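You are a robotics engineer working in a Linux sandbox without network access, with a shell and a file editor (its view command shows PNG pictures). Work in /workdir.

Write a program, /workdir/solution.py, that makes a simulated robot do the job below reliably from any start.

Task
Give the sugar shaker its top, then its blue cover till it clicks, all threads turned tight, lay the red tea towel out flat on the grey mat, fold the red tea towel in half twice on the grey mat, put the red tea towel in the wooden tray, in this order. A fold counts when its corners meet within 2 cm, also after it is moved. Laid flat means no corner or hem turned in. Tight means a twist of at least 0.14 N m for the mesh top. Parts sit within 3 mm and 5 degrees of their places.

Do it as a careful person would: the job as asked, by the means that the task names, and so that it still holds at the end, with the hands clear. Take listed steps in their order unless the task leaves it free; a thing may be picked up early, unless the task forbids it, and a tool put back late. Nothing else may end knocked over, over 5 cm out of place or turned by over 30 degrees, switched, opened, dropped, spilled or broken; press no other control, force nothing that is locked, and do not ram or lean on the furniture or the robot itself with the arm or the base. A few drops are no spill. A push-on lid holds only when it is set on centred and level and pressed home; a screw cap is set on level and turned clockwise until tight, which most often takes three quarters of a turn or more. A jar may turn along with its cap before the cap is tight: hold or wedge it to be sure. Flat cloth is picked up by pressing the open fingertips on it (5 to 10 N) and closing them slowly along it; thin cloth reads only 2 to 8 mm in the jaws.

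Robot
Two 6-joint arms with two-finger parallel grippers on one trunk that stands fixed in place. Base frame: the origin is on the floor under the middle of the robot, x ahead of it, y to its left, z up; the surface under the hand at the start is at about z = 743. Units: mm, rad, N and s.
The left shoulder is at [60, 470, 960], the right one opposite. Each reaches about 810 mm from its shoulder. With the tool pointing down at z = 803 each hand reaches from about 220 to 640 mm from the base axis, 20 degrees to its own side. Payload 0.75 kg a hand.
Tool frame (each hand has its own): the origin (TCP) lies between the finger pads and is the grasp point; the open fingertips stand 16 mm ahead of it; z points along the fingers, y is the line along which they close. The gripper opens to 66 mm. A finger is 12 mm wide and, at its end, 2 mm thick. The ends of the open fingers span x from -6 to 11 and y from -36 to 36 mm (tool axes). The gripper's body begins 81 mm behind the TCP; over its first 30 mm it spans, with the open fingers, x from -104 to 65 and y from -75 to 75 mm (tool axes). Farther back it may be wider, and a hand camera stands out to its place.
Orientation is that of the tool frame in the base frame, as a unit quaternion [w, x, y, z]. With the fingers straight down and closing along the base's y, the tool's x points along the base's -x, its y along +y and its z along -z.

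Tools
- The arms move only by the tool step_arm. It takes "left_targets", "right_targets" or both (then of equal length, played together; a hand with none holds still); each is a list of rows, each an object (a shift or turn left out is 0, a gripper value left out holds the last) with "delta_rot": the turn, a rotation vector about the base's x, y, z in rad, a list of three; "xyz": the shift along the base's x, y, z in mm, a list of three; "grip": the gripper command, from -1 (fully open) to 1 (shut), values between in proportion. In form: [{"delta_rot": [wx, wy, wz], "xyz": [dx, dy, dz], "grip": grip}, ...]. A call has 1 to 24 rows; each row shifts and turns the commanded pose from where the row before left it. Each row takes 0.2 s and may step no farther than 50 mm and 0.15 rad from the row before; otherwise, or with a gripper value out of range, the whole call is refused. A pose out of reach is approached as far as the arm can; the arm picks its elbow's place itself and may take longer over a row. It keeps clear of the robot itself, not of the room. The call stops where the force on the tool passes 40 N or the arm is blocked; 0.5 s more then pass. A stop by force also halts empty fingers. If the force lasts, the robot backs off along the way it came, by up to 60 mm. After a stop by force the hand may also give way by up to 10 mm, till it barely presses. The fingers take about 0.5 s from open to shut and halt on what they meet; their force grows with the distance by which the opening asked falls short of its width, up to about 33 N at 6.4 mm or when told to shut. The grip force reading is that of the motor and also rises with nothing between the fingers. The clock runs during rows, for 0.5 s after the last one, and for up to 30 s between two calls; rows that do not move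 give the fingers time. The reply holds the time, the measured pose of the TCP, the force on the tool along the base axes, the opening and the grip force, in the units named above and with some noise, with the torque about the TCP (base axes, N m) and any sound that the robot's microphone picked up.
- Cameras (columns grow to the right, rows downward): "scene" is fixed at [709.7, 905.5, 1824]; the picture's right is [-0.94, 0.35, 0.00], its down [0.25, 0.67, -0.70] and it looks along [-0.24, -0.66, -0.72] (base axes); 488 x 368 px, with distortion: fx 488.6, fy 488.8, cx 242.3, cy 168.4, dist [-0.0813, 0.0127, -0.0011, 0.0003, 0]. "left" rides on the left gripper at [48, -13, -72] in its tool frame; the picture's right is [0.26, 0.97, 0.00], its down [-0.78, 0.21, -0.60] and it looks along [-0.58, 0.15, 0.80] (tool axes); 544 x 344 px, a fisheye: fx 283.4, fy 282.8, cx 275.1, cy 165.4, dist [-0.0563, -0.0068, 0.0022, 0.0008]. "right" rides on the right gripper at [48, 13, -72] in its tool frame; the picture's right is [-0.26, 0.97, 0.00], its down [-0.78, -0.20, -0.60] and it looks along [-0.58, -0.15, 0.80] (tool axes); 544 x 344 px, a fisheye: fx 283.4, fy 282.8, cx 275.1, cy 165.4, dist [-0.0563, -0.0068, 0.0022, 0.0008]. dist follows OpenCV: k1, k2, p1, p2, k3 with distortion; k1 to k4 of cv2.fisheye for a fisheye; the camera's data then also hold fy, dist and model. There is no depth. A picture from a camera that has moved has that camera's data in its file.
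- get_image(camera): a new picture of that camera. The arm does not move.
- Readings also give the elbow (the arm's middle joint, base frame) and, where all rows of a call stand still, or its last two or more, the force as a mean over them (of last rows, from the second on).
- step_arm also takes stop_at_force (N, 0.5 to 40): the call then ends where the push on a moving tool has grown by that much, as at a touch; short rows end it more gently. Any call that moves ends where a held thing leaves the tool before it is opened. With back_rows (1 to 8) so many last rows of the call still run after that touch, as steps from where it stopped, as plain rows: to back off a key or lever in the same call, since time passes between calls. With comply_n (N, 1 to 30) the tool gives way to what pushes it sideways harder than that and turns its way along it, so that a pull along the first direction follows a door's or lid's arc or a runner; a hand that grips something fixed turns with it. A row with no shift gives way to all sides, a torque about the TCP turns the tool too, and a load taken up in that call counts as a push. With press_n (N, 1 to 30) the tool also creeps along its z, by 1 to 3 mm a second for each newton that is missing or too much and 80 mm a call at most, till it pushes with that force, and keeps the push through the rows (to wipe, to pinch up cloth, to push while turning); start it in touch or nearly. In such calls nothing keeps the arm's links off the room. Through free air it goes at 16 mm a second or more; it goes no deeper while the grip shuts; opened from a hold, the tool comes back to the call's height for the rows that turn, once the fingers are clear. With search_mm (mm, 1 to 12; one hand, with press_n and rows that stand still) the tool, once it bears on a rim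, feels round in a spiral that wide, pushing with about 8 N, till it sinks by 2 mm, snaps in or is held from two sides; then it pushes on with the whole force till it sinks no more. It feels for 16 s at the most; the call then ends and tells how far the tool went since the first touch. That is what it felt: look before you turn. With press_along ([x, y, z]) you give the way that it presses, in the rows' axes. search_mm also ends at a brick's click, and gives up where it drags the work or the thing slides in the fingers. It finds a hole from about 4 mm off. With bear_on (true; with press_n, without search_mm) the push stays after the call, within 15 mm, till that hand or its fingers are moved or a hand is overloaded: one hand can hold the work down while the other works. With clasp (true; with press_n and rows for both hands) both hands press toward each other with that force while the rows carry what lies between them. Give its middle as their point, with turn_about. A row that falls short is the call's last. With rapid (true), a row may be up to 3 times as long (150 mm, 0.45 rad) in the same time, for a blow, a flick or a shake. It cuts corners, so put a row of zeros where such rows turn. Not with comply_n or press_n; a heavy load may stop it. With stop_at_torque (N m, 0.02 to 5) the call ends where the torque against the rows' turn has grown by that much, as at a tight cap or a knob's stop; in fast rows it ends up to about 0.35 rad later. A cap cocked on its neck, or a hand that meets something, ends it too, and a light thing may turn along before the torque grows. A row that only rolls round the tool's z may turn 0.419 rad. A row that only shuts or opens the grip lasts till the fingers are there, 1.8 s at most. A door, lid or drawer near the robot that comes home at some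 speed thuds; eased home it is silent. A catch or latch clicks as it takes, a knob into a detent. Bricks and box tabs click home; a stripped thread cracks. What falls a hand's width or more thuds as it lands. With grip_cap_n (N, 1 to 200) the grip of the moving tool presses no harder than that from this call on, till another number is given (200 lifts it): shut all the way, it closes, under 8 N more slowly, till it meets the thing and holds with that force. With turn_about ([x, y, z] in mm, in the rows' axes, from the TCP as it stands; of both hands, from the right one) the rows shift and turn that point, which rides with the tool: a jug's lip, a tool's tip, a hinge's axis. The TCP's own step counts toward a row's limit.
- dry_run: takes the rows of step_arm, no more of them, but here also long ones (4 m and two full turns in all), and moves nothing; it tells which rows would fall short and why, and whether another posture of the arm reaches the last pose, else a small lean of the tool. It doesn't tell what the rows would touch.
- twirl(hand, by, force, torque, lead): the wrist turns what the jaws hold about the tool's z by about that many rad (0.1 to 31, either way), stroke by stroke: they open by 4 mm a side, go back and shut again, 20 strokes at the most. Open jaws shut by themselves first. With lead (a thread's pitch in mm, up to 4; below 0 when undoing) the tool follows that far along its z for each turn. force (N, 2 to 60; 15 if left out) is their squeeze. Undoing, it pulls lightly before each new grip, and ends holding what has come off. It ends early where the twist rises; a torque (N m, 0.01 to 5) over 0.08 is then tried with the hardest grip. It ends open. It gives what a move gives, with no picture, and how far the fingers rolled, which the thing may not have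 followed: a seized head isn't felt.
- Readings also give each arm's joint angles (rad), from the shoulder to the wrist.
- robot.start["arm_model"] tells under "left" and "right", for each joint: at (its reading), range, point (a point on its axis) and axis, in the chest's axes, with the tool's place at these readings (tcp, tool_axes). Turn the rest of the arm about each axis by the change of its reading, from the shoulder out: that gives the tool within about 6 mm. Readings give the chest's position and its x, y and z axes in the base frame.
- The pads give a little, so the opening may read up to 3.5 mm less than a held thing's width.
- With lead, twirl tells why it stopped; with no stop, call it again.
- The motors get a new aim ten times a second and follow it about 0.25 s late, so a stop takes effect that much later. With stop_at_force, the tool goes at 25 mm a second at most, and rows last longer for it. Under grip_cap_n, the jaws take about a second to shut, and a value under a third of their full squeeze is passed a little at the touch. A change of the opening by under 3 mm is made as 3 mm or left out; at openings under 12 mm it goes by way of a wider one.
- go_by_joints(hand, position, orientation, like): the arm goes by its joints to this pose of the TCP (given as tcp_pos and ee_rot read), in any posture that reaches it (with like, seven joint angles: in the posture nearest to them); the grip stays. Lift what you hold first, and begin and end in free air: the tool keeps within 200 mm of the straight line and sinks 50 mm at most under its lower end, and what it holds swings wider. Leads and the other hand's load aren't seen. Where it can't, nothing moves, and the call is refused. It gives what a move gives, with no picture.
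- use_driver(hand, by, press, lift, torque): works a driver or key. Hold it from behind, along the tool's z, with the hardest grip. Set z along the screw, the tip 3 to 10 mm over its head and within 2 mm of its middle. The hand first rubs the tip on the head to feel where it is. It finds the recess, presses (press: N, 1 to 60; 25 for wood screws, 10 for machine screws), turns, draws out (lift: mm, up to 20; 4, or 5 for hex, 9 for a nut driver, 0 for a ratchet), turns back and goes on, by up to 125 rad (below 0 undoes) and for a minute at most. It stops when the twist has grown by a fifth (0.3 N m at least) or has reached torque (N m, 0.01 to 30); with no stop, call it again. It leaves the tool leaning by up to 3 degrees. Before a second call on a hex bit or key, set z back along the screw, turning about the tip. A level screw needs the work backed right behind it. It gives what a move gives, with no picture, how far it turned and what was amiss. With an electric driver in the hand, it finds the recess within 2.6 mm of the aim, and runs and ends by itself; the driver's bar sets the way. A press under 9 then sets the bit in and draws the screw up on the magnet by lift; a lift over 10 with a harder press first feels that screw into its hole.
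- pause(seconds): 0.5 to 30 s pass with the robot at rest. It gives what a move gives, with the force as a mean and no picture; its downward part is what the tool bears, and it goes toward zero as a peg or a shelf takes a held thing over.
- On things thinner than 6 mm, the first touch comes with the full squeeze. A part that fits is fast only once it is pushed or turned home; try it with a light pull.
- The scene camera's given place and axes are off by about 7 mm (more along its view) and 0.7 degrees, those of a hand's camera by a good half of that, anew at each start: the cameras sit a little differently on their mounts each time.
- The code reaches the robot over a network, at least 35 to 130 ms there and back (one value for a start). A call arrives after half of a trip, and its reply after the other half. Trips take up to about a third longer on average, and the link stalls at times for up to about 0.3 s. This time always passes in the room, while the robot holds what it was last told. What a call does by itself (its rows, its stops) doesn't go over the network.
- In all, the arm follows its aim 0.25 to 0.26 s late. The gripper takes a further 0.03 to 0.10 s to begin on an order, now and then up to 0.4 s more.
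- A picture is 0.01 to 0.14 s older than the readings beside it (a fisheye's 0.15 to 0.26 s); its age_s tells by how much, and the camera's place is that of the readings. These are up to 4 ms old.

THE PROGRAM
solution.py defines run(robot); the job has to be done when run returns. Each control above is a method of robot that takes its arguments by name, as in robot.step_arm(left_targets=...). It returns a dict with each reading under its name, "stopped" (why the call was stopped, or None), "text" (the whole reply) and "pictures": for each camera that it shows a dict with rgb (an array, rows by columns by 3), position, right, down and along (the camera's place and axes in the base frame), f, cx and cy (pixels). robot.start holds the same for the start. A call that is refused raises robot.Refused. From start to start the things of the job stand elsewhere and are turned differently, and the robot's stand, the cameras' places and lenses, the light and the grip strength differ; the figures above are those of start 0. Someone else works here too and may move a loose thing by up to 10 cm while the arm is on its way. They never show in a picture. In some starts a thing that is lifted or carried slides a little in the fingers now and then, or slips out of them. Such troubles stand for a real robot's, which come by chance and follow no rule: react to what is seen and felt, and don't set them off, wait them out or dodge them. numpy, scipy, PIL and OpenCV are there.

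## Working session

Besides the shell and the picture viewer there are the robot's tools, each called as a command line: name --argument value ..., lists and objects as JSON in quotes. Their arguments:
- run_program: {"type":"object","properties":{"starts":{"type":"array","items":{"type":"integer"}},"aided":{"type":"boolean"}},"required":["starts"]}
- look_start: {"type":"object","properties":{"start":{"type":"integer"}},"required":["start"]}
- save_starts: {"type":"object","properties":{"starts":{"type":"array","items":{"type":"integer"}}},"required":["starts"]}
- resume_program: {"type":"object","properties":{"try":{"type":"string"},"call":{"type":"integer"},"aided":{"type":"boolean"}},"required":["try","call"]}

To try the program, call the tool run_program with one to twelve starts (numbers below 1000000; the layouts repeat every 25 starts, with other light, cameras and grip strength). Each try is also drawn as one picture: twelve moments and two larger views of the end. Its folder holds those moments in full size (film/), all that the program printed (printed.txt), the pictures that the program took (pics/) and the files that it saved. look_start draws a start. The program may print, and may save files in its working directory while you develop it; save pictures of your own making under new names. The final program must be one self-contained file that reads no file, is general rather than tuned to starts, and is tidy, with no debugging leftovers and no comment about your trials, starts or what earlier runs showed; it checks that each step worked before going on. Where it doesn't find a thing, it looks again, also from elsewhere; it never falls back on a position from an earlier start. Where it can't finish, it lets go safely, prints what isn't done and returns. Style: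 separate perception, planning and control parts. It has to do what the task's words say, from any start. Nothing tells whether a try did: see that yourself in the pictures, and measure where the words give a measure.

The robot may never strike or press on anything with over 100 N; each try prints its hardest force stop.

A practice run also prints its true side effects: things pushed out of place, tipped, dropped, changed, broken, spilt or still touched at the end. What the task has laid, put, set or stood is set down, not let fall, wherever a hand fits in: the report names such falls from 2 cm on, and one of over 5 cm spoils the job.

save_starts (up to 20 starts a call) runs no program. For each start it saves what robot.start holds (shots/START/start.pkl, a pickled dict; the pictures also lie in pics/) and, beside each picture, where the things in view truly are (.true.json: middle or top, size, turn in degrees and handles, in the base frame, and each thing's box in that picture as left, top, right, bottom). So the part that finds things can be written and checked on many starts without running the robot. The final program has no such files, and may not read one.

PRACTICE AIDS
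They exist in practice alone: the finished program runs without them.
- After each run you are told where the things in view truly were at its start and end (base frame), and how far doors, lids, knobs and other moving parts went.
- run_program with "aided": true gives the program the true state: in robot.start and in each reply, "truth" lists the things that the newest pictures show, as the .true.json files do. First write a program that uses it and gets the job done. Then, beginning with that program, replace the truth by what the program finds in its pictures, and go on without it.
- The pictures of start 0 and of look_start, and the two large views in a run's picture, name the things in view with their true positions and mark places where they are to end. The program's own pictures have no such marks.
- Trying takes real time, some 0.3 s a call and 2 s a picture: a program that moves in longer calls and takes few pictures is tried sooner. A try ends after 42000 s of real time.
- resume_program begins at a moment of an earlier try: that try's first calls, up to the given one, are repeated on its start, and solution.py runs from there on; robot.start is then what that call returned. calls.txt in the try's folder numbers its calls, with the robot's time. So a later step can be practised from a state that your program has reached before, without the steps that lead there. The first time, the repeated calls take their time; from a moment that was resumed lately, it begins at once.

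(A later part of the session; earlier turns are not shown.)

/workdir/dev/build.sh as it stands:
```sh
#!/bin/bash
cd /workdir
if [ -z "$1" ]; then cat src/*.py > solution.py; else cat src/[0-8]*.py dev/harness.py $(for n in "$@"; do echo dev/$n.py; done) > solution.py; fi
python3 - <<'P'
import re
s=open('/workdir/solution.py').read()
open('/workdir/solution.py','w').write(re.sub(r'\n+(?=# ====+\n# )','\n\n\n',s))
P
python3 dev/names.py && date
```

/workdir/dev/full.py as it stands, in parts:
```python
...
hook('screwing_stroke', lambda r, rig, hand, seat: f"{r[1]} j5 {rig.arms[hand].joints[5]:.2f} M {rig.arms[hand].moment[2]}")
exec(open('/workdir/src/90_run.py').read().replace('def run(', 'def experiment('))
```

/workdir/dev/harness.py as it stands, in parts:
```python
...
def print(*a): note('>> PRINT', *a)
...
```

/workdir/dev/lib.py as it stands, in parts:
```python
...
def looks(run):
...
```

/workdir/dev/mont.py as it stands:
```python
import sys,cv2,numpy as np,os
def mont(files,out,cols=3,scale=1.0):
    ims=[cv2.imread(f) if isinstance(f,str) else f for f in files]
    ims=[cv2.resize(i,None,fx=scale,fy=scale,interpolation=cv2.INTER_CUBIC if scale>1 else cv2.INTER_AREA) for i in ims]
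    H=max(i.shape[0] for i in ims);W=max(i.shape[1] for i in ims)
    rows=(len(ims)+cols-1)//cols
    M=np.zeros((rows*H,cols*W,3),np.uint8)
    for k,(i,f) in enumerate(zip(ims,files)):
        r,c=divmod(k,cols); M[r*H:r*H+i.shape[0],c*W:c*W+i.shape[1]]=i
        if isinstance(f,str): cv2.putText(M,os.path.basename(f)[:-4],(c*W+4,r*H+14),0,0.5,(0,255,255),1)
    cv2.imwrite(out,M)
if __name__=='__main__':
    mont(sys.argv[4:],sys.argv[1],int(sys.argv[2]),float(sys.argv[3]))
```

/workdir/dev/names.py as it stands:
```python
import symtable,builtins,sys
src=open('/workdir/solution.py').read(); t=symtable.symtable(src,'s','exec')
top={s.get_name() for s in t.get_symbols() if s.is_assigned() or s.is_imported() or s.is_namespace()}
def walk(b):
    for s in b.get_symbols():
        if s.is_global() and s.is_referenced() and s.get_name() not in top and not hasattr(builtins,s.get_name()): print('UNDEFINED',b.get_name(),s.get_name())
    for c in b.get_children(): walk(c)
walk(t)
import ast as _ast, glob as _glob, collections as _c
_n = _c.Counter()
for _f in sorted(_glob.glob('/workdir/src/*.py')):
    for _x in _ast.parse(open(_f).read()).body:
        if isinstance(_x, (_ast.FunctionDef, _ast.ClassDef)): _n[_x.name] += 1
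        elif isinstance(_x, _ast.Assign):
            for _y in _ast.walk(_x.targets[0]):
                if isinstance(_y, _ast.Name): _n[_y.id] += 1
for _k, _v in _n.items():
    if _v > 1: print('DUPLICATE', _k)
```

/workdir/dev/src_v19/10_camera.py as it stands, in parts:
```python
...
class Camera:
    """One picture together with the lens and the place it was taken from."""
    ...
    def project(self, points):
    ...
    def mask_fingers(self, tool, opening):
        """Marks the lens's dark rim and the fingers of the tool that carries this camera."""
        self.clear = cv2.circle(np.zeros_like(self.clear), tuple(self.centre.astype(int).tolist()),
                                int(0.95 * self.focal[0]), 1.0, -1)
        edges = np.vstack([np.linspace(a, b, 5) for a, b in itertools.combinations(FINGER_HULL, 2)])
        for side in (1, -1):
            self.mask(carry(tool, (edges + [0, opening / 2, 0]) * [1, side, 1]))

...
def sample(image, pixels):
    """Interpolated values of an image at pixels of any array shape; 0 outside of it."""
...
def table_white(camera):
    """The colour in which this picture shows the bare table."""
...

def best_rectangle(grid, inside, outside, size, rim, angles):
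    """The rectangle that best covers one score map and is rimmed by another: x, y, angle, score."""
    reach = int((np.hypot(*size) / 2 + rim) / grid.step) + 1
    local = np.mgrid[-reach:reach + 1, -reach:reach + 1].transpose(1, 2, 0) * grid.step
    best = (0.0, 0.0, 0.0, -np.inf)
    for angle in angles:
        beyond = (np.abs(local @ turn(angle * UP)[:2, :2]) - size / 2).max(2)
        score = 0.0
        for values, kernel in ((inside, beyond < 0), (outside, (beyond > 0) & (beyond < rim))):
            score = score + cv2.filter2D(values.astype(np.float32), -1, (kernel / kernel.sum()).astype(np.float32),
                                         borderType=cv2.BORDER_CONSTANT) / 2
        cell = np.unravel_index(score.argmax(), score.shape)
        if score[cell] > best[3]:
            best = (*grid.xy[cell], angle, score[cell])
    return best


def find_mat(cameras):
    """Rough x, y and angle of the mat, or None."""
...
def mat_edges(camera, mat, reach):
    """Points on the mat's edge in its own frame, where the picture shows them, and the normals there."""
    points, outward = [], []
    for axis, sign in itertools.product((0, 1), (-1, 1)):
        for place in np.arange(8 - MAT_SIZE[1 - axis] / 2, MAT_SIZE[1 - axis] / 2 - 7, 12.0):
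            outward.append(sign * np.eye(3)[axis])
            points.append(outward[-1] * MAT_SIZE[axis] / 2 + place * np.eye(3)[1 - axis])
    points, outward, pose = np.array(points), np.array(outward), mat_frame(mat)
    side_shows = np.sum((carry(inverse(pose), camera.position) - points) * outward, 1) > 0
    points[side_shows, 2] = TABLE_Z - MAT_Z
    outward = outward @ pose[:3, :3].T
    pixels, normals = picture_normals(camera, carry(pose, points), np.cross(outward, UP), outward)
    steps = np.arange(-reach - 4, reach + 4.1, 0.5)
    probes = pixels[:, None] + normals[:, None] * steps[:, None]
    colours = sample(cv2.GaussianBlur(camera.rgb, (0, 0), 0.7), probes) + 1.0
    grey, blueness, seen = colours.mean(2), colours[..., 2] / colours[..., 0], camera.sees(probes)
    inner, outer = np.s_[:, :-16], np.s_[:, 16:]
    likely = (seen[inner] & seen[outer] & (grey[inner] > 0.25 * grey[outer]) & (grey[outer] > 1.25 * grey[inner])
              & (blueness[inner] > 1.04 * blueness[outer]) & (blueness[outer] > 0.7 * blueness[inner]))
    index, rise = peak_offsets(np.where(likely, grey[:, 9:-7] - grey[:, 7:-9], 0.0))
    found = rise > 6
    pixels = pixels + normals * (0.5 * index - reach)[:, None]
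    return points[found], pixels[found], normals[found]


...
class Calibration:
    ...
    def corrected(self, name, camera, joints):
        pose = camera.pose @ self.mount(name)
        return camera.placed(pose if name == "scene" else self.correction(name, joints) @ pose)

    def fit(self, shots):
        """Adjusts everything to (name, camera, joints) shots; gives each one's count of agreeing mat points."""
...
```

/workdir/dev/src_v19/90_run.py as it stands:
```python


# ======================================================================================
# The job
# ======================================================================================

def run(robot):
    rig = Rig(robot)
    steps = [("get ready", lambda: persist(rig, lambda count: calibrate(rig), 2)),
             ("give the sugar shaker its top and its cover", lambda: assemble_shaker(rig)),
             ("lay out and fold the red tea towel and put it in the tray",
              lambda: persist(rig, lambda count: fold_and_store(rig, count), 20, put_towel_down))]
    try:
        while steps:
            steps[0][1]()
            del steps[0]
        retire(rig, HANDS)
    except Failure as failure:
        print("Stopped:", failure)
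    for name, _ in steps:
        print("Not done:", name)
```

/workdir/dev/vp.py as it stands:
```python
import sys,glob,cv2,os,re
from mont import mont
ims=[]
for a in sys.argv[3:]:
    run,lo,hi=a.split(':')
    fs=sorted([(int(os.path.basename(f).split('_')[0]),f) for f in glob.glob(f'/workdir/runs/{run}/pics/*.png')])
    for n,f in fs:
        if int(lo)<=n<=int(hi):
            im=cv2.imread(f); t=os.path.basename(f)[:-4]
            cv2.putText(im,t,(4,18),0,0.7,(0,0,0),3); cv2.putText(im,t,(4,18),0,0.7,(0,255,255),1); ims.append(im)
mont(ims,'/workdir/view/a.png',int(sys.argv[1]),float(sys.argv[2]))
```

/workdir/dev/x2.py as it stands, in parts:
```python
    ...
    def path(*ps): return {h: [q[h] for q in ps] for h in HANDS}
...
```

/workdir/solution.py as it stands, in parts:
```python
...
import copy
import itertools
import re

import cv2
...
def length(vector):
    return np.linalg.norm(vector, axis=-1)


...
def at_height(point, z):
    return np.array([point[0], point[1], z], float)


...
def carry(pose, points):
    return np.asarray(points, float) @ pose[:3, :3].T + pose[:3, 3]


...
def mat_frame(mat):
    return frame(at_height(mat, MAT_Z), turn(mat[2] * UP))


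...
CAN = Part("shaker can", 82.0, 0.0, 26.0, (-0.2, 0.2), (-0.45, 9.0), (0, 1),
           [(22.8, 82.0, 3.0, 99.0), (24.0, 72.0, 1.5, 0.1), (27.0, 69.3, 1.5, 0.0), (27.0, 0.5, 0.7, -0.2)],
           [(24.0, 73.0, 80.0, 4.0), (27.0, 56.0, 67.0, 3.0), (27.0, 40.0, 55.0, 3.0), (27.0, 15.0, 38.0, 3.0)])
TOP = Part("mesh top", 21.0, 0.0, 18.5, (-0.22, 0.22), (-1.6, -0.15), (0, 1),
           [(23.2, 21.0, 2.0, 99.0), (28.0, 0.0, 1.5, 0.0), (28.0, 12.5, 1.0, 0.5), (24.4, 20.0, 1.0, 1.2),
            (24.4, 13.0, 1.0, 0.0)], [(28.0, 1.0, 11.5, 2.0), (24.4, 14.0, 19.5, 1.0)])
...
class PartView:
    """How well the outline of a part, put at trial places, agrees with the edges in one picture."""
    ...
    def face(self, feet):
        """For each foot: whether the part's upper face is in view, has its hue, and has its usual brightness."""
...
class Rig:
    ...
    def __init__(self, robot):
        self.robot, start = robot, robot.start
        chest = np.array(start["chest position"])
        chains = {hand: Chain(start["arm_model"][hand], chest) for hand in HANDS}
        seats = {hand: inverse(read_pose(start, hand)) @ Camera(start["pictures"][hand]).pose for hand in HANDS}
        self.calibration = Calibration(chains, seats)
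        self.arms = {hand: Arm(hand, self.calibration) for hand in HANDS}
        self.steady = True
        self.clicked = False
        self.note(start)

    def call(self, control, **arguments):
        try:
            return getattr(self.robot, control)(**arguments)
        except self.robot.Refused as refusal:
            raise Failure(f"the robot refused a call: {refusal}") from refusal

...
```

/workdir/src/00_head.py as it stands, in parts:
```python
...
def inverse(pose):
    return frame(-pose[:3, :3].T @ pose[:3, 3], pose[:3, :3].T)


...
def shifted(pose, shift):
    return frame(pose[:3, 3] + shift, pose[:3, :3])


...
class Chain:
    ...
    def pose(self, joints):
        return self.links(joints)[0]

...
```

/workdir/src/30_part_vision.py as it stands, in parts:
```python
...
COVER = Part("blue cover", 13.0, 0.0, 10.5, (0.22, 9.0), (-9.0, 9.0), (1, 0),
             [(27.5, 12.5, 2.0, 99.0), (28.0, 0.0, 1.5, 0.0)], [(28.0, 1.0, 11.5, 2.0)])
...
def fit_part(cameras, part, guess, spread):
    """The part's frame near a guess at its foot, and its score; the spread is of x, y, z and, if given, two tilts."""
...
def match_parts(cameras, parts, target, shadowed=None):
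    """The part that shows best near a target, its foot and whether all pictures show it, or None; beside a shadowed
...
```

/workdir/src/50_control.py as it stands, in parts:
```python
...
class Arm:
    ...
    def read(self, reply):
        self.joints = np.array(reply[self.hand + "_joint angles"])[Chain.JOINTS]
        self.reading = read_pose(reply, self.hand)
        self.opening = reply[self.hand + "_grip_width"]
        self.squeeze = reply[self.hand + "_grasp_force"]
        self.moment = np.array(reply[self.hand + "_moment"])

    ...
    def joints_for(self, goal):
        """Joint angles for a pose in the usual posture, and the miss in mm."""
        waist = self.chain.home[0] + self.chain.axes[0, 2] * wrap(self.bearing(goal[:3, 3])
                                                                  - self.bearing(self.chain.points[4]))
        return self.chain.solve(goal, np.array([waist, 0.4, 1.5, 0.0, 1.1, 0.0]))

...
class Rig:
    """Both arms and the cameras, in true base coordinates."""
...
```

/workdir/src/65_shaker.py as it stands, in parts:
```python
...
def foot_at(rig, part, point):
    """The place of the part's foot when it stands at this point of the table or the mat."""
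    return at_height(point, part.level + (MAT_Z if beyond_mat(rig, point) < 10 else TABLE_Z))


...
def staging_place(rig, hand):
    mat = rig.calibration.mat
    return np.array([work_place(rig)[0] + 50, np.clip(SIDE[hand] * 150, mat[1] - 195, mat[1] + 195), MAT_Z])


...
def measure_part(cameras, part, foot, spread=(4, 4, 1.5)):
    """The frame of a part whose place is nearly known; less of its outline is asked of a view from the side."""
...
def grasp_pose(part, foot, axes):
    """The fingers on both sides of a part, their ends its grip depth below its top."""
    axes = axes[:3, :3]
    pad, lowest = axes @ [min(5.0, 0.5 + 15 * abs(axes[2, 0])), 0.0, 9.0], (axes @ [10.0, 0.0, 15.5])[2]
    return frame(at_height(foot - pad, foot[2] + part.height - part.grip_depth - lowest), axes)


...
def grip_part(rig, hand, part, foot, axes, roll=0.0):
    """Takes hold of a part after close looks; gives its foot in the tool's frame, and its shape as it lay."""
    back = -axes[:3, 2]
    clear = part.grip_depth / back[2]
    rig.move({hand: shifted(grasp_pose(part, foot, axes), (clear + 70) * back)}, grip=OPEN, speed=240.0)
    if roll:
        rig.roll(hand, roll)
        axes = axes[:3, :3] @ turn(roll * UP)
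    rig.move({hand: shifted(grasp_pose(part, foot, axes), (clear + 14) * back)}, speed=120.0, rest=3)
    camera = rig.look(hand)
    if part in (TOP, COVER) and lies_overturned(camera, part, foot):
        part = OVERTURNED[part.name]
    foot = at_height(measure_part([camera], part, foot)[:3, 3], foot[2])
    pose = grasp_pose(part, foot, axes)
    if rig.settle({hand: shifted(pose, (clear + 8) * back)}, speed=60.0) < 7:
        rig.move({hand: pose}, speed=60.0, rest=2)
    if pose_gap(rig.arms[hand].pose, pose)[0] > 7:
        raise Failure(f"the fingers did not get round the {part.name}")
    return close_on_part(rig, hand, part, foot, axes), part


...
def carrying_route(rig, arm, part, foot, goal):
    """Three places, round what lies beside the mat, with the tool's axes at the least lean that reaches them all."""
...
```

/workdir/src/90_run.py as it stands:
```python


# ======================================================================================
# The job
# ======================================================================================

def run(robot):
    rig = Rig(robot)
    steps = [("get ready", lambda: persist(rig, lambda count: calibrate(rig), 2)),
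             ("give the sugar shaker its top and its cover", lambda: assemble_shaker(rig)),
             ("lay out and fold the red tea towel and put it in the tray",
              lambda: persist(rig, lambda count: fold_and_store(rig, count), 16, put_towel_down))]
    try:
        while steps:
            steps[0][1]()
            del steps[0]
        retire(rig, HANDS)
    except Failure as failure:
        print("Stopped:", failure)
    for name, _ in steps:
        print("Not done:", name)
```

```bash
cd /workdir; python3 - <<'P'
import sys
sys.path.insert(0,'dev'); from ed import sub
sub('src/10_camera.py',"""    likely = (seen[inner] & seen[outer] & (grey[inner] > 0.25 * grey[outer]) & (grey[outer] > 1.25 * grey[inner])
              & (blueness[inner] > 1.04 * blueness[outer]) & (blueness[outer] > 0.7 * blueness[inner]))""","""    least = np.interp(grey[outer], OVEREXPOSURE, (1.04, 0.9))
    likely = (seen[inner] & seen[outer] & (grey[inner] > 0.25 * grey[outer]) & (grey[outer] > 1.2 * grey[inner])
              & (blueness[inner] > least * blueness[outer]) & (blueness[outer] > 0.7 * blueness[inner]))""")
sub('src/10_camera.py',"""def best_rectangle(""","""# Over this range of brightness the bare table loses the tint of the light in a picture.
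OVEREXPOSURE = (235.0, 248.0)


def best_rectangle(""")
P
cd dev; cat > t_cal.py <<'P'
from lib import *
from PIL import Image
s=sys.argv[1]
class R: start=pickle.load(open(f'/workdir/shots/{s}/start.pkl','rb'))
rig=Rig(R); cal=rig.calibration
def shot(f):
    d=json.load(open(f[:-3]+'json')); d['rgb']=np.array(Image.open(f).convert('RGB')); c=Camera(d); name=f[:-4].split('_')[-1]
    if name=='scene': return name,c,None
    tool=c.pose@inverse(cal.seats[name]); c.mask_fingers(tool,66.)
    return name,c,rig.arms[name].joints_for(tool)[0]
fs=sorted(glob.glob(f'/workdir/runs/145_start{s}/pics/*.png'))[3:18]
shots=[shot(f) for f in fs]
cal.mat=find_mat([shots[0][1]]); print(cal.fit(shots),cal.mat)
np.set_printoptions(precision=3); print(cal.offsets)
if s=='1042':
    arm=rig.arms['left']; print(arm.chain.__dict__)
    for n in (168,178,191,203):
        _,c,j=shot(f'/workdir/runs/145_start{s}/pics/{n}_left.png'); print(n,j,arm.chain.pose(j)[:3,3],arm.chain.pose(j+cal.offsets['left'])[:3,3])
    cams=[cal.corrected(*shot(f'/workdir/runs/145_start{s}/pics/{n}_left.png')) for n in (185,187)]
    foot=foot_at(rig,COVER,match_parts(cams,[COVER],np.array([660,97,740.]))[1]); print(foot)
    first=carrying_route(rig,arm,COVER,foot,staging_place(rig,'left'))[0]
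    g=grasp_pose(COVER,*first); back=-g[:3,2]; print('lean',np.arccos(back[2]))
    for d in (0,COVER.grip_depth/back[2]+8,COVER.grip_depth/back[2]+14):
        p=shifted(g,d*back); j=arm.joints_for(p)[0]; print(p[:3,3],j,j-cal.offsets['left'],arm.chain.pose(j-cal.offsets['left'])[:3,3])
P
(python3 t_cal.py 1042 > /tmp/a.txt 2>&1 &  python3 t_cal.py 1049; wait; cat /tmp/a.txt); grep -n "time" harness.py hooks*.py | head; sed -n 1,110p ../src/20_cloth_vision.py
```

```text
[134, 93, 104, 76, 66, 84, 86, 72, 72, 86, 77, 65, 67, 93, 78] [444.32  46.3    0.01]
{'left': array([ 0.012,  0.002, -0.   , -0.07 ,  0.01 ,  0.017]), 'right': array([-0.011,  0.001, -0.009,  0.052, -0.01 ,  0.036])}
[106, 59, 100, 57, 76, 74, 86, 38, 77, 61, 89, 35, 79, 54, 88] [443.16 -61.     0.  ]
{'left': array([ 0.003, -0.013,  0.001, -0.014,  0.028, -0.015]), 'right': array([ 0.009,  0.002, -0.003, -0.027,  0.001,  0.045])}
{'home': array([-0.696,  0.395,  1.289,  0.   ,  1.476, -0.697]), 'points': array([[  60.1,  469.9,  911.8],
       [  60.1,  469.9,  959.9],
       [ 190.8,  579.1, 1213.9],
       [ 343.3,  706.5, 1191.4],
       [ 419.6,  770.2, 1180.1],
       [ 418.2,  769. , 1075.4]]), 'axes': array([[ 0.   ,  0.   , -1.   ],
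       [-0.641,  0.767,  0.   ],
       [-0.641,  0.767,  0.   ],
       [-0.763, -0.637,  0.113],
       [-0.641,  0.767, -0.   ],
       [ 0.014,  0.011,  1.   ]]), 'limits': array([[-3.054, -1.815,  0.45 , -3.054, -1.833, -3.054],
       [ 3.054,  1.222,  3.107,  3.054,  2.199,  3.054]]), 'tool': array([[ -1.   ,   0.   ,  -0.013, 417.   ],
       [  0.   ,   1.   ,  -0.011, 768.   ],
       [  0.013,  -0.011,  -1.   , 980.4  ],
       [  0.   ,   0.   ,   0.   ,   1.   ]]), 'shoulder': array([ 60.1, 469.9, 959.9])}
168 [0.459 1.044 0.931 0.017 0.545 0.002] [670.404 166.47  779.217] [667.896 167.293 784.18 ]
178 [ 0.553  1.024  1.055  0.026  0.292 -0.004] [645.091 106.716 775.969] [642.773 106.862 780.369]
191 [0.548 1.024 1.062 0.018 0.283 0.006] [646.486 110.443 774.533] [644.204 110.581 778.922]
203 [ 0.553  1.009  1.091  0.027  0.271 -0.008] [641.154 109.534 774.458] [638.822 109.632 778.803]
[660.2  97.3 740. ]
lean 0.75
[658.096  98.606 760.658] [ 0.556  1.127  0.885  0.     0.381 -0.001] [0.553 1.14  0.884 0.014 0.353 0.015] [660.108  98.439 756.018]
[645.153 106.642 777.011] [ 0.556  1.028  1.031  0.     0.333 -0.001] [0.553 1.04  1.03  0.014 0.305 0.015] [647.37  106.449 772.56 ]
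[641.679 108.8   781.401] [ 0.556  1.003  1.066  0.     0.323 -0.001] [0.553 1.016 1.065 0.014 0.295 0.015] [643.959 108.586 776.999]
harness.py:3:import pickle, time, traceback, os, sys
harness.py:28:            t0 = time.time()
harness.py:30:            STATE['calls'] += 1; STATE['t'] = r.get('time_s', STATE['t'])
harness.py:34:                extra = [l for l in r['text'].split('\n') if not l.startswith(('time_s', 'left_', 'right_', 'chest', 'left joints', 'right joints'))]
harness.py:37:                note('   .', name, opts or '', [len(kw[k]) for k in kw if k.endswith('targets')], f'{time.time()-t0:.1f}s', *[f"{h[0]} p{r[h+'_tcp_pos']} F{r[h+'_wrist_force']} M{r[h+'_moment']} w{r[h+'_grip_width']} g{r[h+'_grasp_force']}" for h in hands if h+'_tcp_pos' in r], *extra, r['stopped'] and 'STOP:' + r['stopped'] or '')
hooks2.py:22:    if STATE['t'] > LIMIT: raise KeyboardInterrupt('time')
hooks2_B.py:20:    if STATE['t'] > LIMIT: raise KeyboardInterrupt('time')

# ======================================================================================
# Perception: the towel
# ======================================================================================

def redness(camera):
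    """How far each pixel's hue lies toward the towel's red; about 0 for the table, the mat and the wood."""
    red, green, blue = np.log(cv2.GaussianBlur(camera.rgb, (0, 0), 0.7) + 10.0).transpose(2, 0, 1)
    hue = red + blue - 2 * green
    plain = (np.abs(hue) < 0.09) & (green > np.log(80.0))
    hue = hue - (np.median(hue[plain]) if plain.any() else 0.0)
    return np.where((red > green + 0.05) & (red > np.log(45.0)), hue, 0.0).astype(np.float32)


Corner = collections.namedtuple("Corner", "tip inward bluntness")


class ClothMap:
    """The towel's footprint; nearer cameras count far more."""

    STEP = 1.5

    def __init__(self, cameras, z=MAT_Z + 2):
        self.cameras, self.grid = cameras, Grid(TABLE_AREA, self.STEP)
        points = np.dstack([self.grid.xy, np.full(self.grid.xy.shape[:2], z)])
        votes = np.zeros(points.shape[:2])
        for camera in cameras:
            pixels, nearness = camera.project(points), (200 / length(points - camera.position)) ** 6
            valid, hue = camera.sees(pixels), sample(redness(camera), pixels)
            red = cv2.morphologyEx((hue > 0.1).astype(np.uint8), cv2.MORPH_OPEN, disc(1)) & valid
            cloth = cv2.morphologyEx(red, cv2.MORPH_CLOSE, disc(20))
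            votes += cv2.erode(valid.astype(np.uint8), disc(3)) * nearness * (2.0 * cloth - 1)
        contours = cv2.findContours((votes > 0).astype(np.uint8), cv2.RETR_EXTERNAL, cv2.CHAIN_APPROX_NONE)[0]
        if not contours:
            raise Failure("the red towel is not in sight")
        contour = max(contours, key=cv2.contourArea)
        self.mask = cv2.drawContours(np.zeros(votes.shape, np.uint8), [contour], 0, 1, -1)
        beside_bare = cv2.dilate((votes < 0).astype(np.uint8), disc(2))[contour[:, 0, 1], contour[:, 0, 0]] > 0
        self.outline = self.grid.place(contour[beside_bare, 0])
        self.share = self.mask.sum() * self.STEP ** 2 / TOWEL_SIZE.prod()
        self.depths = cv2.distanceTransform(self.mask, cv2.DIST_L2, 5) * self.STEP

    @property
    def centre(self):
        return self.grid.xy[self.mask > 0].mean(0)

    def depth(self, points):
        """How far inside the footprint these points lie."""
        return sample(self.depths, self.grid.cell(points))

    def dent(self, place, size):
        """How far the outline reaches into a rectangle at the most."""
        inside = np.abs((self.outline - place[:2, 3]) @ place[:2, :2])
        return np.min(size / 2 - inside, axis=1).max()

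    def corner(self, near, inward, within=70.0):
        """The outline's tip near a point, the direction that halves it, and how much it lacks of a square corner."""
        close = self.outline[length(self.outline - near[:2]) < within]
        if len(close) < 20:
            raise Failure("a corner of the towel is not where it was expected")
        inward = unit(inward[:2])
        for _ in range(3):
            reach = close @ inward
            tip = close[reach < reach.min() + 2].mean(0)
            offsets = self.outline - tip
            ring, side = np.abs(length(offsets) - 50) < 25, offsets @ [-inward[1], inward[0]]
            hems = [offsets[ring & (sign * side > 0)].astype(np.float32) for sign in (1, -1)]
            if min(map(len, hems)) < 10:
                break
            lines = np.array([cv2.fitLine(hem, cv2.DIST_HUBER, 0, 0.01, 0.01).reshape(2, 2) for hem in hems])
            inward = unit(np.sign(np.sum(lines[:, 0] * lines[:, 1], 1)) @ lines[:, 0] + 0.01 * inward)
        reach = close @ inward
        return Corner(tip, inward, np.ptp(close[reach < reach.min() + 6] @ [-inward[1], inward[0]]) / 2 - 6)

    def corners(self):
        """The four corners, by end (1 is far from the robot, -1 near) and by the hand on whose side they lie."""
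        box = cv2.boxPoints(cv2.minAreaRect(self.grid.xy[self.mask > 0].astype(np.float32)))
        corners = {}
        for end, hand in itertools.product((1, -1), HANDS):
            index = np.argmax((box - box.mean(0)) @ [end / np.ptp(box[:, 0]), SIDE[hand] / np.ptp(box[:, 1])])
            sides = unit(box[[index - 1, index - 3]] - box[index])
            nearest = self.outline[np.argmin(length(self.outline - box[index]))]
            corners[end, hand] = self.corner(nearest, sides.sum(0), 70.0)
        return corners


def fit_rectangle(corners, size):
    """The frame of the rectangle of this size that fits four corners best, and the largest miss of a corner."""
    tips = np.array([at_height(corner.tip, MAT_Z) for corner in corners.values()])
    ideal = np.array([[end * size[0] / 2, SIDE[hand] * size[1] / 2, 0.0] for end, hand in corners])
    place = frame(tips.mean(0), turn(np.arctan2(np.cross(ideal, tips)[:, 2].sum(), np.sum(ideal * tips)) * UP))
    return place, length(carry(place, ideal) - tips).max()


def side_lengths(corners):
    """Of four corners: the lengths of the two sides that lead away from the robot, and of the two others."""
    return (np.array([length(corners[1, hand].tip - corners[-1, hand].tip) for hand in HANDS]),
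            np.array([length(corners[end, "left"].tip - corners[end, "right"].tip) for end in (1, -1)]))


def stripes_along(camera, start, end, inward):
    """The share of the pattern's contrast, in a band inside a hem, that stays the same along that hem."""
    shade, best = np.log(camera.rgb[..., 1] + 10), 0.0
    for slant in np.linspace(-12, 12, 7):
        line = np.linspace(start - slant * inward, end + slant * inward, 60)
        band = line[:, None] + np.arange(8.0, 66.0, 2.0)[:, None] * inward
        pixels = camera.project(np.dstack([band, np.full(band.shape[:2], MAT_Z + 5)]))
        values, valid = sample(shade, pixels), camera.sees(pixels)
        if valid.mean() > 0.5:
            values = (values - values[valid].mean()) * valid
```

```bash
cd /workdir/dev; python3 - <<'P'
s=open('t_cal.py').read()
s=s.replace("s=sys.argv[1]","s=sys.argv[1]\nimport lib\nif len(sys.argv)>2: lib.OVEREXPOSURE=eval(sys.argv[2])").replace("print(arm.chain.__dict__)","pass")
s+='''    for n in (178,191,203,217):
        c=cal.corrected(*shot(f'/workdir/runs/145_start{s}/pics/{n}_left.png'))
        for sp in ((4,4,1.5),(5,5,5)):
            p,sc=fit_part([c],COVER,foot,sp); print(n,sp,p[:3,3],round(sc,2))
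    for sh in shots[1::2]: print(table_white(cal.corrected(*sh)), len(mat_edges(cal.corrected(*sh),cal.mat,3)[0]), np.median(sample(sh[1].rgb,cal.corrected(*sh).project(np.array([[443,-60,743.],[400,0,743],[480,0,743]]))),0))
'''
open('t_cal.py','w').write(s)
P
(python3 t_cal.py 1042 "(300,310)" > /tmp/a.txt 2>&1 &  python3 t_cal.py 1042 "(215,235)"; wait; cat /tmp/a.txt); grep -m3 "step_arm" ../runs/144_start452/*.txt ../runs/144_start452/*.log 2>/dev/null| cut -c1-160; grep -n "def note" -A4 harness.py
```

```text
[106, 59, 100, 55, 76, 73, 86, 38, 77, 61, 89, 36, 79, 60, 88] [442.92 -60.84   0.  ]
{'left': array([ 0.003, -0.014,  0.003, -0.014,  0.027, -0.016]), 'right': array([ 0.009,  0.002, -0.003, -0.027,  0.001,  0.045])}
168 [0.459 1.044 0.931 0.017 0.545 0.002] [670.404 166.47  779.217] [667.84  167.358 784.541]
178 [ 0.553  1.024  1.055  0.026  0.292 -0.004] [645.091 106.716 775.969] [642.707 106.958 780.745]
191 [0.548 1.024 1.062 0.018 0.283 0.006] [646.486 110.443 774.533] [644.137 110.677 779.298]
203 [ 0.553  1.009  1.091  0.027  0.271 -0.008] [641.154 109.534 774.458] [638.75  109.733 779.178]
[660.   97.3 740. ]
lean 0.75
[657.896  98.607 760.658] [ 0.556  1.126  0.886  0.     0.38  -0.001] [0.553 1.14  0.884 0.014 0.353 0.015] [659.93   98.372 755.629]
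[644.955 106.645 777.011] [ 0.556  1.027  1.033  0.     0.333 -0.001] [0.553 1.041 1.03  0.014 0.305 0.015] [647.229 106.36  772.181]
[641.48  108.803 781.401] [ 0.556  1.002  1.067  0.     0.323 -0.001] [0.553 1.016 1.065 0.014 0.295 0.015] [643.827 108.492 776.623]
178 (4, 4, 1.5) [664.2  97.3 744.9] 0.81
178 (5, 5, 5) [664.   97.5 745. ] 0.81
191 (4, 4, 1.5) [664.2  97.7 744.9] 0.8
191 (5, 5, 5) [663.8  98.  745.2] 0.79
203 (4, 4, 1.5) [665.3  97.1 744.5] 0.79
203 (5, 5, 5) [666.4  97.2 744.7] 0.79
217 (4, 4, 1.5) [664.3  97.5 744.7] 0.79
217 (5, 5, 5) [664.8  97.8 745.2] 0.8
[255. 255. 255.] 80 [172.652 182.277 190.43 ]
[255. 255. 255.] 67 [166.641 175.641 184.312]
[255. 255. 255.] 75 [165.645 175.238 185.164]
[255. 255. 255.] 44 [167.125 176.219 185.219]
[255. 255. 255.] 69 [151.188 159.188 168.094]
[255.    255.    254.656] 45 [145.146 152.807 159.807]
[255.    255.    254.977] 70 [159.596 167.783 176.783]
[104, 59, 100, 56, 75, 73, 86, 38, 77, 61, 89, 35, 79, 57, 88] [443.14 -61.     0.  ]
{'left': array([ 0.003, -0.013,  0.001, -0.014,  0.028, -0.014]), 'right': array([ 0.009,  0.003, -0.003, -0.027,  0.001,  0.044])}
168 [0.459 1.044 0.931 0.017 0.545 0.002] [670.404 166.47  779.217] [667.885 167.257 784.353]
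178 [ 0.553  1.024  1.055  0.026  0.292 -0.004] [645.091 106.716 775.969] [642.756 106.834 780.547]
191 [0.548 1.024 1.062 0.018 0.283 0.006] [646.486 110.443 774.533] [644.188 110.553 779.1  ]
203 [ 0.553  1.009  1.091  0.027  0.271 -0.008] [641.154 109.534 774.458] [638.805 109.606 778.979]
[660.2  97.3 740. ]
lean 0.75
[658.096  98.606 760.658] [ 0.556  1.127  0.885  0.     0.381 -0.001] [0.553 1.14  0.883 0.014 0.353 0.013] [660.112  98.476 755.834]
[645.153 106.642 777.011] [ 0.556  1.028  1.031  0.     0.333 -0.001] [0.553 1.041 1.03  0.014 0.305 0.013] [647.384 106.479 772.381]
[641.679 108.8   781.401] [ 0.556  1.003  1.066  0.     0.323 -0.001] [0.553 1.016 1.065 0.014 0.295 0.013] [643.975 108.614 776.821]
178 (4, 4, 1.5) [664.4  97.3 744.5] 0.81
178 (5, 5, 5) [664.   97.5 744.7] 0.81
191 (4, 4, 1.5) [664.5  97.5 744.5] 0.8
191 (5, 5, 5) [664.1  97.8 744.8] 0.79
203 (4, 4, 1.5) [664.7  97.3 744.5] 0.79
203 (5, 5, 5) [666.4  97.2 744.4] 0.79
217 (4, 4, 1.5) [665.3  97.5 744.7] 0.8
217 (5, 5, 5) [664.7  97.8 745. ] 0.8
[255. 255. 255.] 80 [173.096 182.689 190.816]
[255. 255. 255.] 67 [167.166 176.166 184.301]
[255. 255. 255.] 74 [165.773 175.523 185.453]
[255. 255. 255.] 44 [167.75 176.75 185.75]
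[255. 255. 255.] 71 [151.977 159.977 168.688]
[255.    255.    254.656] 45 [145.072 152.766 159.766]
[255.    255.    254.976] 70 [159.494 167.682 176.682]
../runs/144_start452/calls.txt:1 1.6 s step_arm
../runs/144_start452/calls.txt:4 7.5 s step_arm
../runs/144_start452/calls.txt:7 10.7 s step_arm
../runs/144_start452/log.txt:[1 2s]    . step_arm  [5, 5] 1.1s l p[341.7, 603.5, 1017.4] F[5.4, 2.7, 0.1] M[0.13, -0.18, -0.03] w66.0 g0.0 r p[339.5, -599.2, 10
../runs/144_start452/log.txt:[4 8s]    . step_arm  [20, 20] 3.1s l p[425.9, 224.6, 1004.9] F[-6.6, 4.8, -3.1] M[-0.07, -0.21, 0.04] w66.0 g0.0 r p[424.8, -366.0
../runs/144_start452/log.txt:[7 11s]    . step_arm  [12, 12] 2.3s l p[283.3, 184.7, 934.6] F[6.1, -3.7, -1.0] M[0.11, 0.14, -0.17] w66.0 g0.0 r p[281.4, -324.4,
9:def note(*a):
10-    LOGF.write(' '.join(map(str, (f"[{STATE['calls']} {STATE['t']:.0f}s]", *a))) + '\n'); LOGF.flush()
11-def thing(name):
12-    return [t for t in STATE['truth'] if t['name'] == name][0]
13-def brief():
```

```bash
cd /workdir; python3 - <<'P'
import sys
sys.path.insert(0,'dev'); from ed import sub
sub('src/65_shaker.py',"""    foot = at_height(measure_part([camera], part, foot)[:3, 3], foot[2])
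    pose = grasp_pose(part, foot, axes)
""","""    seen = measure_part([camera], part, foot)[:3, 3]
    foot = at_height(seen, np.clip(seen[2] - 1.0, foot[2], foot[2] + 5.0))
    pose = grasp_pose(part, foot, axes)
""")
sub('src/90_run.py','count), 16, put','count), 40, put')
P
dev/build.sh; cp solution.py dev/final_146.py
cd dev; cat > t_h.py <<'P'
from lib import *
for run in sys.argv[1:]:
    for l in looks(run):
        if l['tag']!='grip_part': continue
        c=l['cam']; best=None
        for part in (CAN,TOP,COVER):
            t=l['T'].get(part.name)
            if not t: continue
            m=np.array([v for k,v in t.items() if k in('middle','centre','center','pos','position')][0],float)
            if m[2]>790: continue
            d=length(m-c.position)
            if d<170 and (best is None or d<best[0]): best=d,part,at_height(m,round(m[2]-part.height/2))
        if best:
            p,s=fit_part([c],best[1],best[2],(4,4,1.5)); print(run[-3:],best[1].name[-5:],round(p[2,3]-best[2][2],1),round(s,2),end=' | ')
    print(flush=True)
P
(timeout 35 python3 t_h.py 144_start45{6,7,8,9} 144_start451 > /tmp/a.txt 2>&1 & timeout 35 python3 t_h.py 144_start46{0,1,2} 144_start45{0,3}; wait; cat /tmp/a.txt)
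```

```text
456 r can 0.0 0.76 | 456 h top 0.8 0.64 | 456 h top 0.8 0.66 | 456 r can 0.6 0.37 | 456 r can 4.2 0.4 | 
457 r can -2.0 0.77 | 457 h top 0.8 0.62 | 457 h top 0.4 0.64 | 457 r can 3.0 0.37 | 
Traceback (most recent call last):
  File "/workdir/dev/t_h.py", line 3, in <module>
    for l in looks(run):
             ~~~~~^^^^^
  File "/workdir/dev/lib.py", line 9, in looks
    L=pickle.load(open(f'/workdir/runs/{run}/looks.pkl','rb'))
                  ~~~~^^^^^^^^^^^^^^^^^^^^^^^^^^^^^^^^^^^^^^^
FileNotFoundError: [Errno 2] No such file or directory: '/workdir/runs/144_start458/looks.pkl'
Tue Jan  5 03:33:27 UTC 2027Traceback (most recent call last):
  File "/workdir/dev/t_h.py", line 3, in <module>
    for l in looks(run):
             ~~~~~^^^^^
  File "/workdir/dev/lib.py", line 9, in looks
    L=pickle.load(open(f'/workdir/runs/{run}/looks.pkl','rb'))
                  ~~~~^^^^^^^^^^^^^^^^^^^^^^^^^^^^^^^^^^^^^^^
FileNotFoundError: [Errno 2] No such file or directory: '/workdir/runs/144_start460/looks.pkl'
```

```bash
cd /workdir; python3 - <<'P'
s=open('dev/final_146.py').read()
s=s.replace("import itertools\n","import itertools\nimport time\n",1)
s=s.replace("        self.steady = True\n        self.clicked = False\n","        self.steady = True\n        self.clicked = False\n        self.cut_off = time.time() + 72 * 60\n",1)
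s=s.replace("    def call(self, control, **arguments):\n","    def call(self, control, **arguments):\n        if time.time() > self.cut_off:\n            raise TimeoutError('cut off: no practice time left')\n",1)
open('solution.py','w').write(s)
P
diff solution.py dev/final_146.py; python3 -c "import solution"; grep -n "except\|suppress" solution.py
```

```text
6d5
< import time
1045d1043
<         self.cut_off = time.time() + 72 * 60
1049,1050d1046
<         if time.time() > self.cut_off:
<             raise TimeoutError('cut off: no practice time left')
1053:        except self.robot.Refused as refusal:
1581:        except (Failure, ValueError, cv2.error) as failure:
1583:            with contextlib.suppress(Failure):
1660:    except Failure:
1807:    except Failure:
2089:    except Failure:
2122:        except Failure:
2202:        except Failure:
2552:    except Failure as failure:
```

run_program --starts '[1042,1049,1050,1051,1052]' --aided false

```text
start 1042: the program ran to its end; ended at 709 s after 453 calls; force stops 1, the hardest at 46 N; side effects: none; picture: runs/147_start1042/film.png
truly, at the start (base frame, mm): shaker can middle [686.0, -259.0, 781.0], turned -70.0 degrees; mesh top middle [601.0, -469.0, 750.0], turned -103.0 degrees; blue cover middle [678.0, 161.0, 746.0], turned -104.0 degrees; red tea towel middle [428.0, 341.0, 762.0], its own corners [[390.0, 315.0, 742.0], [424.0, 227.0, 741.0], [496.0, 242.0, 770.0], [512.0, 443.0, 741.0]], 26% lying open; grey mat top [443.0, -60.0, 743.0], turned -90.0 degrees; linen tray top [408.0, -430.0, 745.0], turned -90.0 degrees; wooden tray middle [408.0, -430.0, 752.0], turned -90.0 degrees
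truly, at the end (base frame, mm): shaker can middle [692.0, -259.0, 781.0], turned -86.0 degrees; mesh top middle [692.0, -259.0, 822.0], turned 80.0 degrees; blue cover middle [692.0, -259.0, 831.0], turned -141.0 degrees; red tea towel middle [418.0, -435.0, 750.0], its own corners [[327.0, -362.0, 752.0], [329.0, -358.0, 754.0], [336.0, -352.0, 746.0], [336.0, -352.0, 748.0]], 25% lying open; grey mat top [443.0, -60.0, 743.0], turned -90.0 degrees; linen tray top [408.0, -430.0, 745.0], turned -90.0 degrees; wooden tray middle [408.0, -430.0, 752.0], turned -90.0 degrees
Setback: the blue cover slipped out of the fingers

start 1049: the program ran to its end; ended at 1249 s after 605 calls; force stops 0; side effects: none; picture: runs/147_start1049/film.png
truly, at the start (base frame, mm): shaker can middle [734.0, -231.0, 781.0], turned -65.0 degrees; mesh top middle [631.0, -424.0, 750.0], turned -67.0 degrees; blue cover middle [731.0, 278.0, 746.0], turned -120.0 degrees; red tea towel middle [428.0, 441.0, 762.0], its own corners [[390.0, 415.0, 742.0], [424.0, 327.0, 741.0], [496.0, 342.0, 770.0], [512.0, 543.0, 741.0]], 26% lying open; grey mat top [443.0, 40.0, 743.0], turned -90.0 degrees; linen tray top [415.0, -365.0, 745.0], turned -85.0 degrees; tea towel middle [68.0, 1048.0, 913.0], its own corners [[-46.0, 881.0, 911.0], [-41.0, 883.0, 913.0], [-42.0, 890.0, 914.0], [-42.0, 894.0, 916.0]], 26% lying open
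truly, at the end (base frame, mm): shaker can middle [734.0, -231.0, 781.0], turned -65.0 degrees; mesh top middle [631.0, -424.0, 750.0], turned -67.0 degrees; blue cover middle [731.0, 278.0, 746.0], turned -120.0 degrees; red tea towel middle [428.0, 441.0, 762.0], its own corners [[390.0, 415.0, 742.0], [424.0, 327.0, 741.0], [496.0, 342.0, 770.0], [512.0, 543.0, 741.0]], 26% lying open; grey mat top [443.0, 40.0, 743.0], turned -90.0 degrees; linen tray top [415.0, -365.0, 745.0], turned -85.0 degrees; wooden tray middle [415.0, -365.0, 752.0], turned -85.0 degrees
Setback: the shaker can was not found
Setback: the shaker can was not found
Setback: the shaker can was not found
Setback: the shaker can was not found
Setback: the shaker can was not found
Setback: the shaker can was not found
Setback: the shaker can was not found
Stopped: the shaker can was not found
Not done: give the sugar shaker its top and its cover
Not done: lay out and fold the red tea towel and put it in the tray

start 1050: the program ran to its end; ended at 1787 s after 1016 calls; force stops 0; side effects: none; picture: runs/147_start1050/film.png
truly, at the start (base frame, mm): shaker can middle [610.0, -385.0, 781.0], turned -101.0 degrees; mesh top middle [704.0, -457.0, 750.0], turned -82.0 degrees; blue cover middle [725.0, 241.0, 746.0], turned -55.0 degrees; red tea towel middle [428.0, 341.0, 762.0], its own corners [[390.0, 315.0, 742.0], [424.0, 227.0, 741.0], [496.0, 242.0, 770.0], [512.0, 443.0, 741.0]], 26% lying open; grey mat top [443.0, -60.0, 743.0], turned -90.0 degrees; linen tray top [399.0, -454.0, 745.0], turned -86.0 degrees; tea towel middle [68.0, 948.0, 913.0], its own corners [[-46.0, 781.0, 911.0], [-41.0, 783.0, 913.0], [-42.0, 790.0, 914.0], [-42.0,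 794.0, 916.0]], 26% lying open; wooden tray middle [399.0, -454.0, 752.0], turned -86.0 degrees
truly, at the end (base frame, mm): shaker can middle [610.0, -386.0, 781.0], turned -113.0 degrees; mesh top middle [610.0, -386.0, 822.0], turned 93.0 degrees; blue cover middle [610.0, -386.0, 831.0], turned -107.0 degrees; red tea towel middle [409.0, -461.0, 749.0], its own corners [[315.0, -393.0, 747.0], [313.0, -392.0, 751.0], [313.0, -396.0, 752.0], [316.0, -393.0, 752.0]], 25% lying open; grey mat top [443.0, -60.0, 743.0], turned -90.0 degrees; linen tray top [400.0, -454.0, 745.0], turned -86.0 degrees; wooden tray middle [400.0, -454.0, 752.0], turned -86.0 degrees
Setback: the blue cover did not sit level on the top
Setback: the folded towel bulges as over a corner that is turned in
Setback: the folded towel bulges as over a corner that is turned in
Setback: the towel did not open
Setback: the folded towel's corners do not meet

start 1051: the program ran to its end; ended at 1158 s after 704 calls; force stops 0; side effects: none; picture: runs/147_start1051/film.png
truly, at the start (base frame, mm): shaker can middle [684.0, -273.0, 781.0], turned -67.0 degrees; mesh top middle [651.0, -395.0, 750.0], turned -125.0 degrees; blue cover middle [712.0, 242.0, 746.0], turned -71.0 degrees; red tea towel middle [428.0, 441.0, 762.0], its own corners [[390.0, 415.0, 742.0], [424.0, 327.0, 741.0], [496.0, 342.0, 770.0], [512.0, 543.0, 741.0]], 26% lying open; grey mat top [443.0, 40.0, 743.0], turned -90.0 degrees; linen tray top [411.0, -356.0, 745.0], turned -89.0 degrees; wooden tray middle [411.0, -356.0, 752.0], turned -89.0 degrees
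truly, at the end (base frame, mm): shaker can middle [682.0, -272.0, 781.0], turned -86.0 degrees; mesh top middle [682.0, -272.0, 822.0], turned 46.0 degrees; blue cover middle [682.0, -272.0, 831.0], turned -114.0 degrees; red tea towel middle [413.0, -356.0, 748.0], its own corners [[325.0, -276.0, 747.0], [322.0, -274.0, 750.0], [322.0, -287.0, 750.0], [324.0, -282.0, 750.0]], 27% lying open; grey mat top [443.0, 40.0, 743.0], turned -90.0 degrees; linen tray top [412.0, -356.0, 745.0], turned -89.0 degrees; wooden tray middle [412.0, -356.0, 752.0], turned -89.0 degrees
Setback: the folded towel's corners do not meet
Setback: the folded towel's corners do not meet

start 1052: the program ran to its end; ended at 1219 s after 718 calls; force stops 0; side effects: none; picture: runs/147_start1052/film.png
truly, at the start (base frame, mm): shaker can middle [715.0, -313.0, 781.0], turned -80.0 degrees; mesh top middle [632.0, -450.0, 750.0], turned -73.0 degrees; blue cover middle [704.0, 202.0, 746.0], turned -128.0 degrees; red tea towel middle [428.0, 341.0, 762.0], its own corners [[390.0, 315.0, 742.0], [424.0, 227.0, 741.0], [496.0, 242.0, 770.0], [512.0, 443.0, 741.0]], 26% lying open; grey mat top [443.0, -60.0, 743.0], turned -90.0 degrees; linen tray top [414.0, -475.0, 745.0], turned -89.0 degrees; tea towel middle [68.0, 948.0, 913.0], its own corners [[-46.0, 781.0, 911.0], [-41.0, 783.0, 913.0], [-42.0, 790.0, 914.0], [-42.0, 794.0, 916.0]], 26% lying open; wooden tray middle [414.0, -475.0, 752.0], turned -89.0 degrees
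truly, at the end (base frame, mm): shaker can middle [717.0, -312.0, 781.0], turned -120.0 degrees; mesh top middle [717.0, -312.0, 822.0], turned 77.0 degrees; blue cover middle [717.0, -312.0, 831.0], turned -175.0 degrees; red tea towel middle [435.0, -478.0, 751.0], its own corners [[363.0, -386.0, 755.0], [362.0, -388.0, 749.0], [364.0, -386.0, 747.0], [366.0, -385.0, 746.0]], 24% lying open; grey mat top [443.0, -60.0, 743.0], turned -90.0 degrees; linen tray top [418.0, -477.0, 745.0], turned -89.0 degrees; wooden tray middle [418.0, -477.0, 752.0], turned -89.0 degrees
Setback: the blue cover did not sit level on the top
Setback: the folded towel's corners do not meet
Setback: the folded towel's corners do not meet
```

```bash
cd /workdir; dev/build.sh; cmp solution.py dev/final_146.py; cd dev; python3 vp.py 3 1.0 147_start1049:31:48; python3 - <<'P'
import numpy as np, itertools
C={1042:[[327,-362,752],[329,-358,754],[336,-352,746],[336,-352,748]],1043:[[348,-369,746],[345,-367,748],[339,-370,748],[356,-373,751]],1045:[[363,-368,754],[355,-366,752],[356,-359,753],[356,-357,746]],1046:[[296,-401,750],[302,-400,752],[293,-388,746],[294,-390,748]],1047:[[313,-393,754],[310,-395,754],[310,-385,748],[309,-383,746]],1051:[[325,-276,747],[322,-274,750],[322,-287,750],[324,-282,750]]}
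for k,c in C.items(): print(k,round(max(np.linalg.norm(np.subtract(a,b)) for a,b in itertools.combinations(c,2)),1))
P
cat > t_can.py <<'P'
exec(open('t_cal.py').read().split("if s=='1042'")[0].replace('145_start','147_start'))
can=carry(mat_frame(cal.mat),np.array([734-443,-231-40,-3.])); top=carry(mat_frame(cal.mat),np.array([631-443,-424-40,-3.]))
for f in sorted(glob.glob('/workdir/runs/147_start1049/pics/*right.png'))[8:22]:
    c=cal.corrected(*shot(f)); o=[f[-13:]]
    for part,p in ((CAN,can),(TOP,top)):
        q,sc=fit_part([c],part,p,(3,3,2)); o+=[np.round(q[:3,3]-p),round(sc,2),PartView(c,part).face(q[None,:3,3])[:,0]*1]
    print(*o)
P
timeout 60 python3 t_can.py 1049
```

```text
1042 14.7
1043 17.5
1045 15.3
1046 16.2
1047 14.5
1051 13.0
[134, 94, 104, 76, 67, 85, 86, 74, 72, 86, 78, 70, 66, 92, 77] [444.31  46.53   0.01]
{'left': array([ 0.012,  0.001, -0.   , -0.07 ,  0.01 ,  0.017]), 'right': array([-0.01 ,  0.003, -0.01 ,  0.053, -0.009,  0.038])}
033_right.png [ 1. -2.  0.] 0.29 [1 1 1] [ 1. -3. -0.] 0.39 [1 1 0]
035_right.png [ 2. -1. -0.] 0.25 [1 1 1] [0. 0. 0.] 0.0 [0 0 0]
038_right.png [-2. -0. -2.] 0.04 [1 1 1] [-3. -2. -2.] 0.18 [1 1 0]
040_right.png [ 0. -0. -0.] 0.0 [0 0 0] [-6.  0. -4.] 0.21 [1 1 0]
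043_right.png [0. 0. 0.] 0.0 [0 0 0] [0. 0. 0.] 0.0 [0 0 0]
045_right.png [0. 0. 0.] 0.0 [0 0 0] [0. 0. 0.] 0.0 [0 0 0]
048_right.png [ 2. -1. -0.] 0.21 [1 1 1] [ 0.  0. -0.] 0.23 [1 1 0]
050_right.png [ 1. -1.  0.] 0.29 [1 1 1] [-0. -3. -2.] 0.33 [1 1 0]
061_right.png [0. 0. 0.] 0.01 [0 0 0] [ 1. -2. -0.] 0.44 [1 1 1]
063_right.png [ 2. -1. -0.] 0.11 [0 0 0] [0. 0. 0.] 0.0 [0 0 0]
074_right.png [0. 0. 0.] 0.0 [0 0 0] [-2. -3.  1.] 0.57 [1 1 1]
076_right.png [0. 0. 0.] 0.0 [0 0 0] [-1. -3. -2.] 0.45 [0 0 0]
086_right.png [ 2. -1.  1.] 0.11 [1 1 1] [0. 0. 0.] 0.0 [0 0 0]
088_right.png [ 2. -1.  1.] 0.2 [1 1 1] [-7. -3. -2.] 0.34 [0 0 0]
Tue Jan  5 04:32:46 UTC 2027
```

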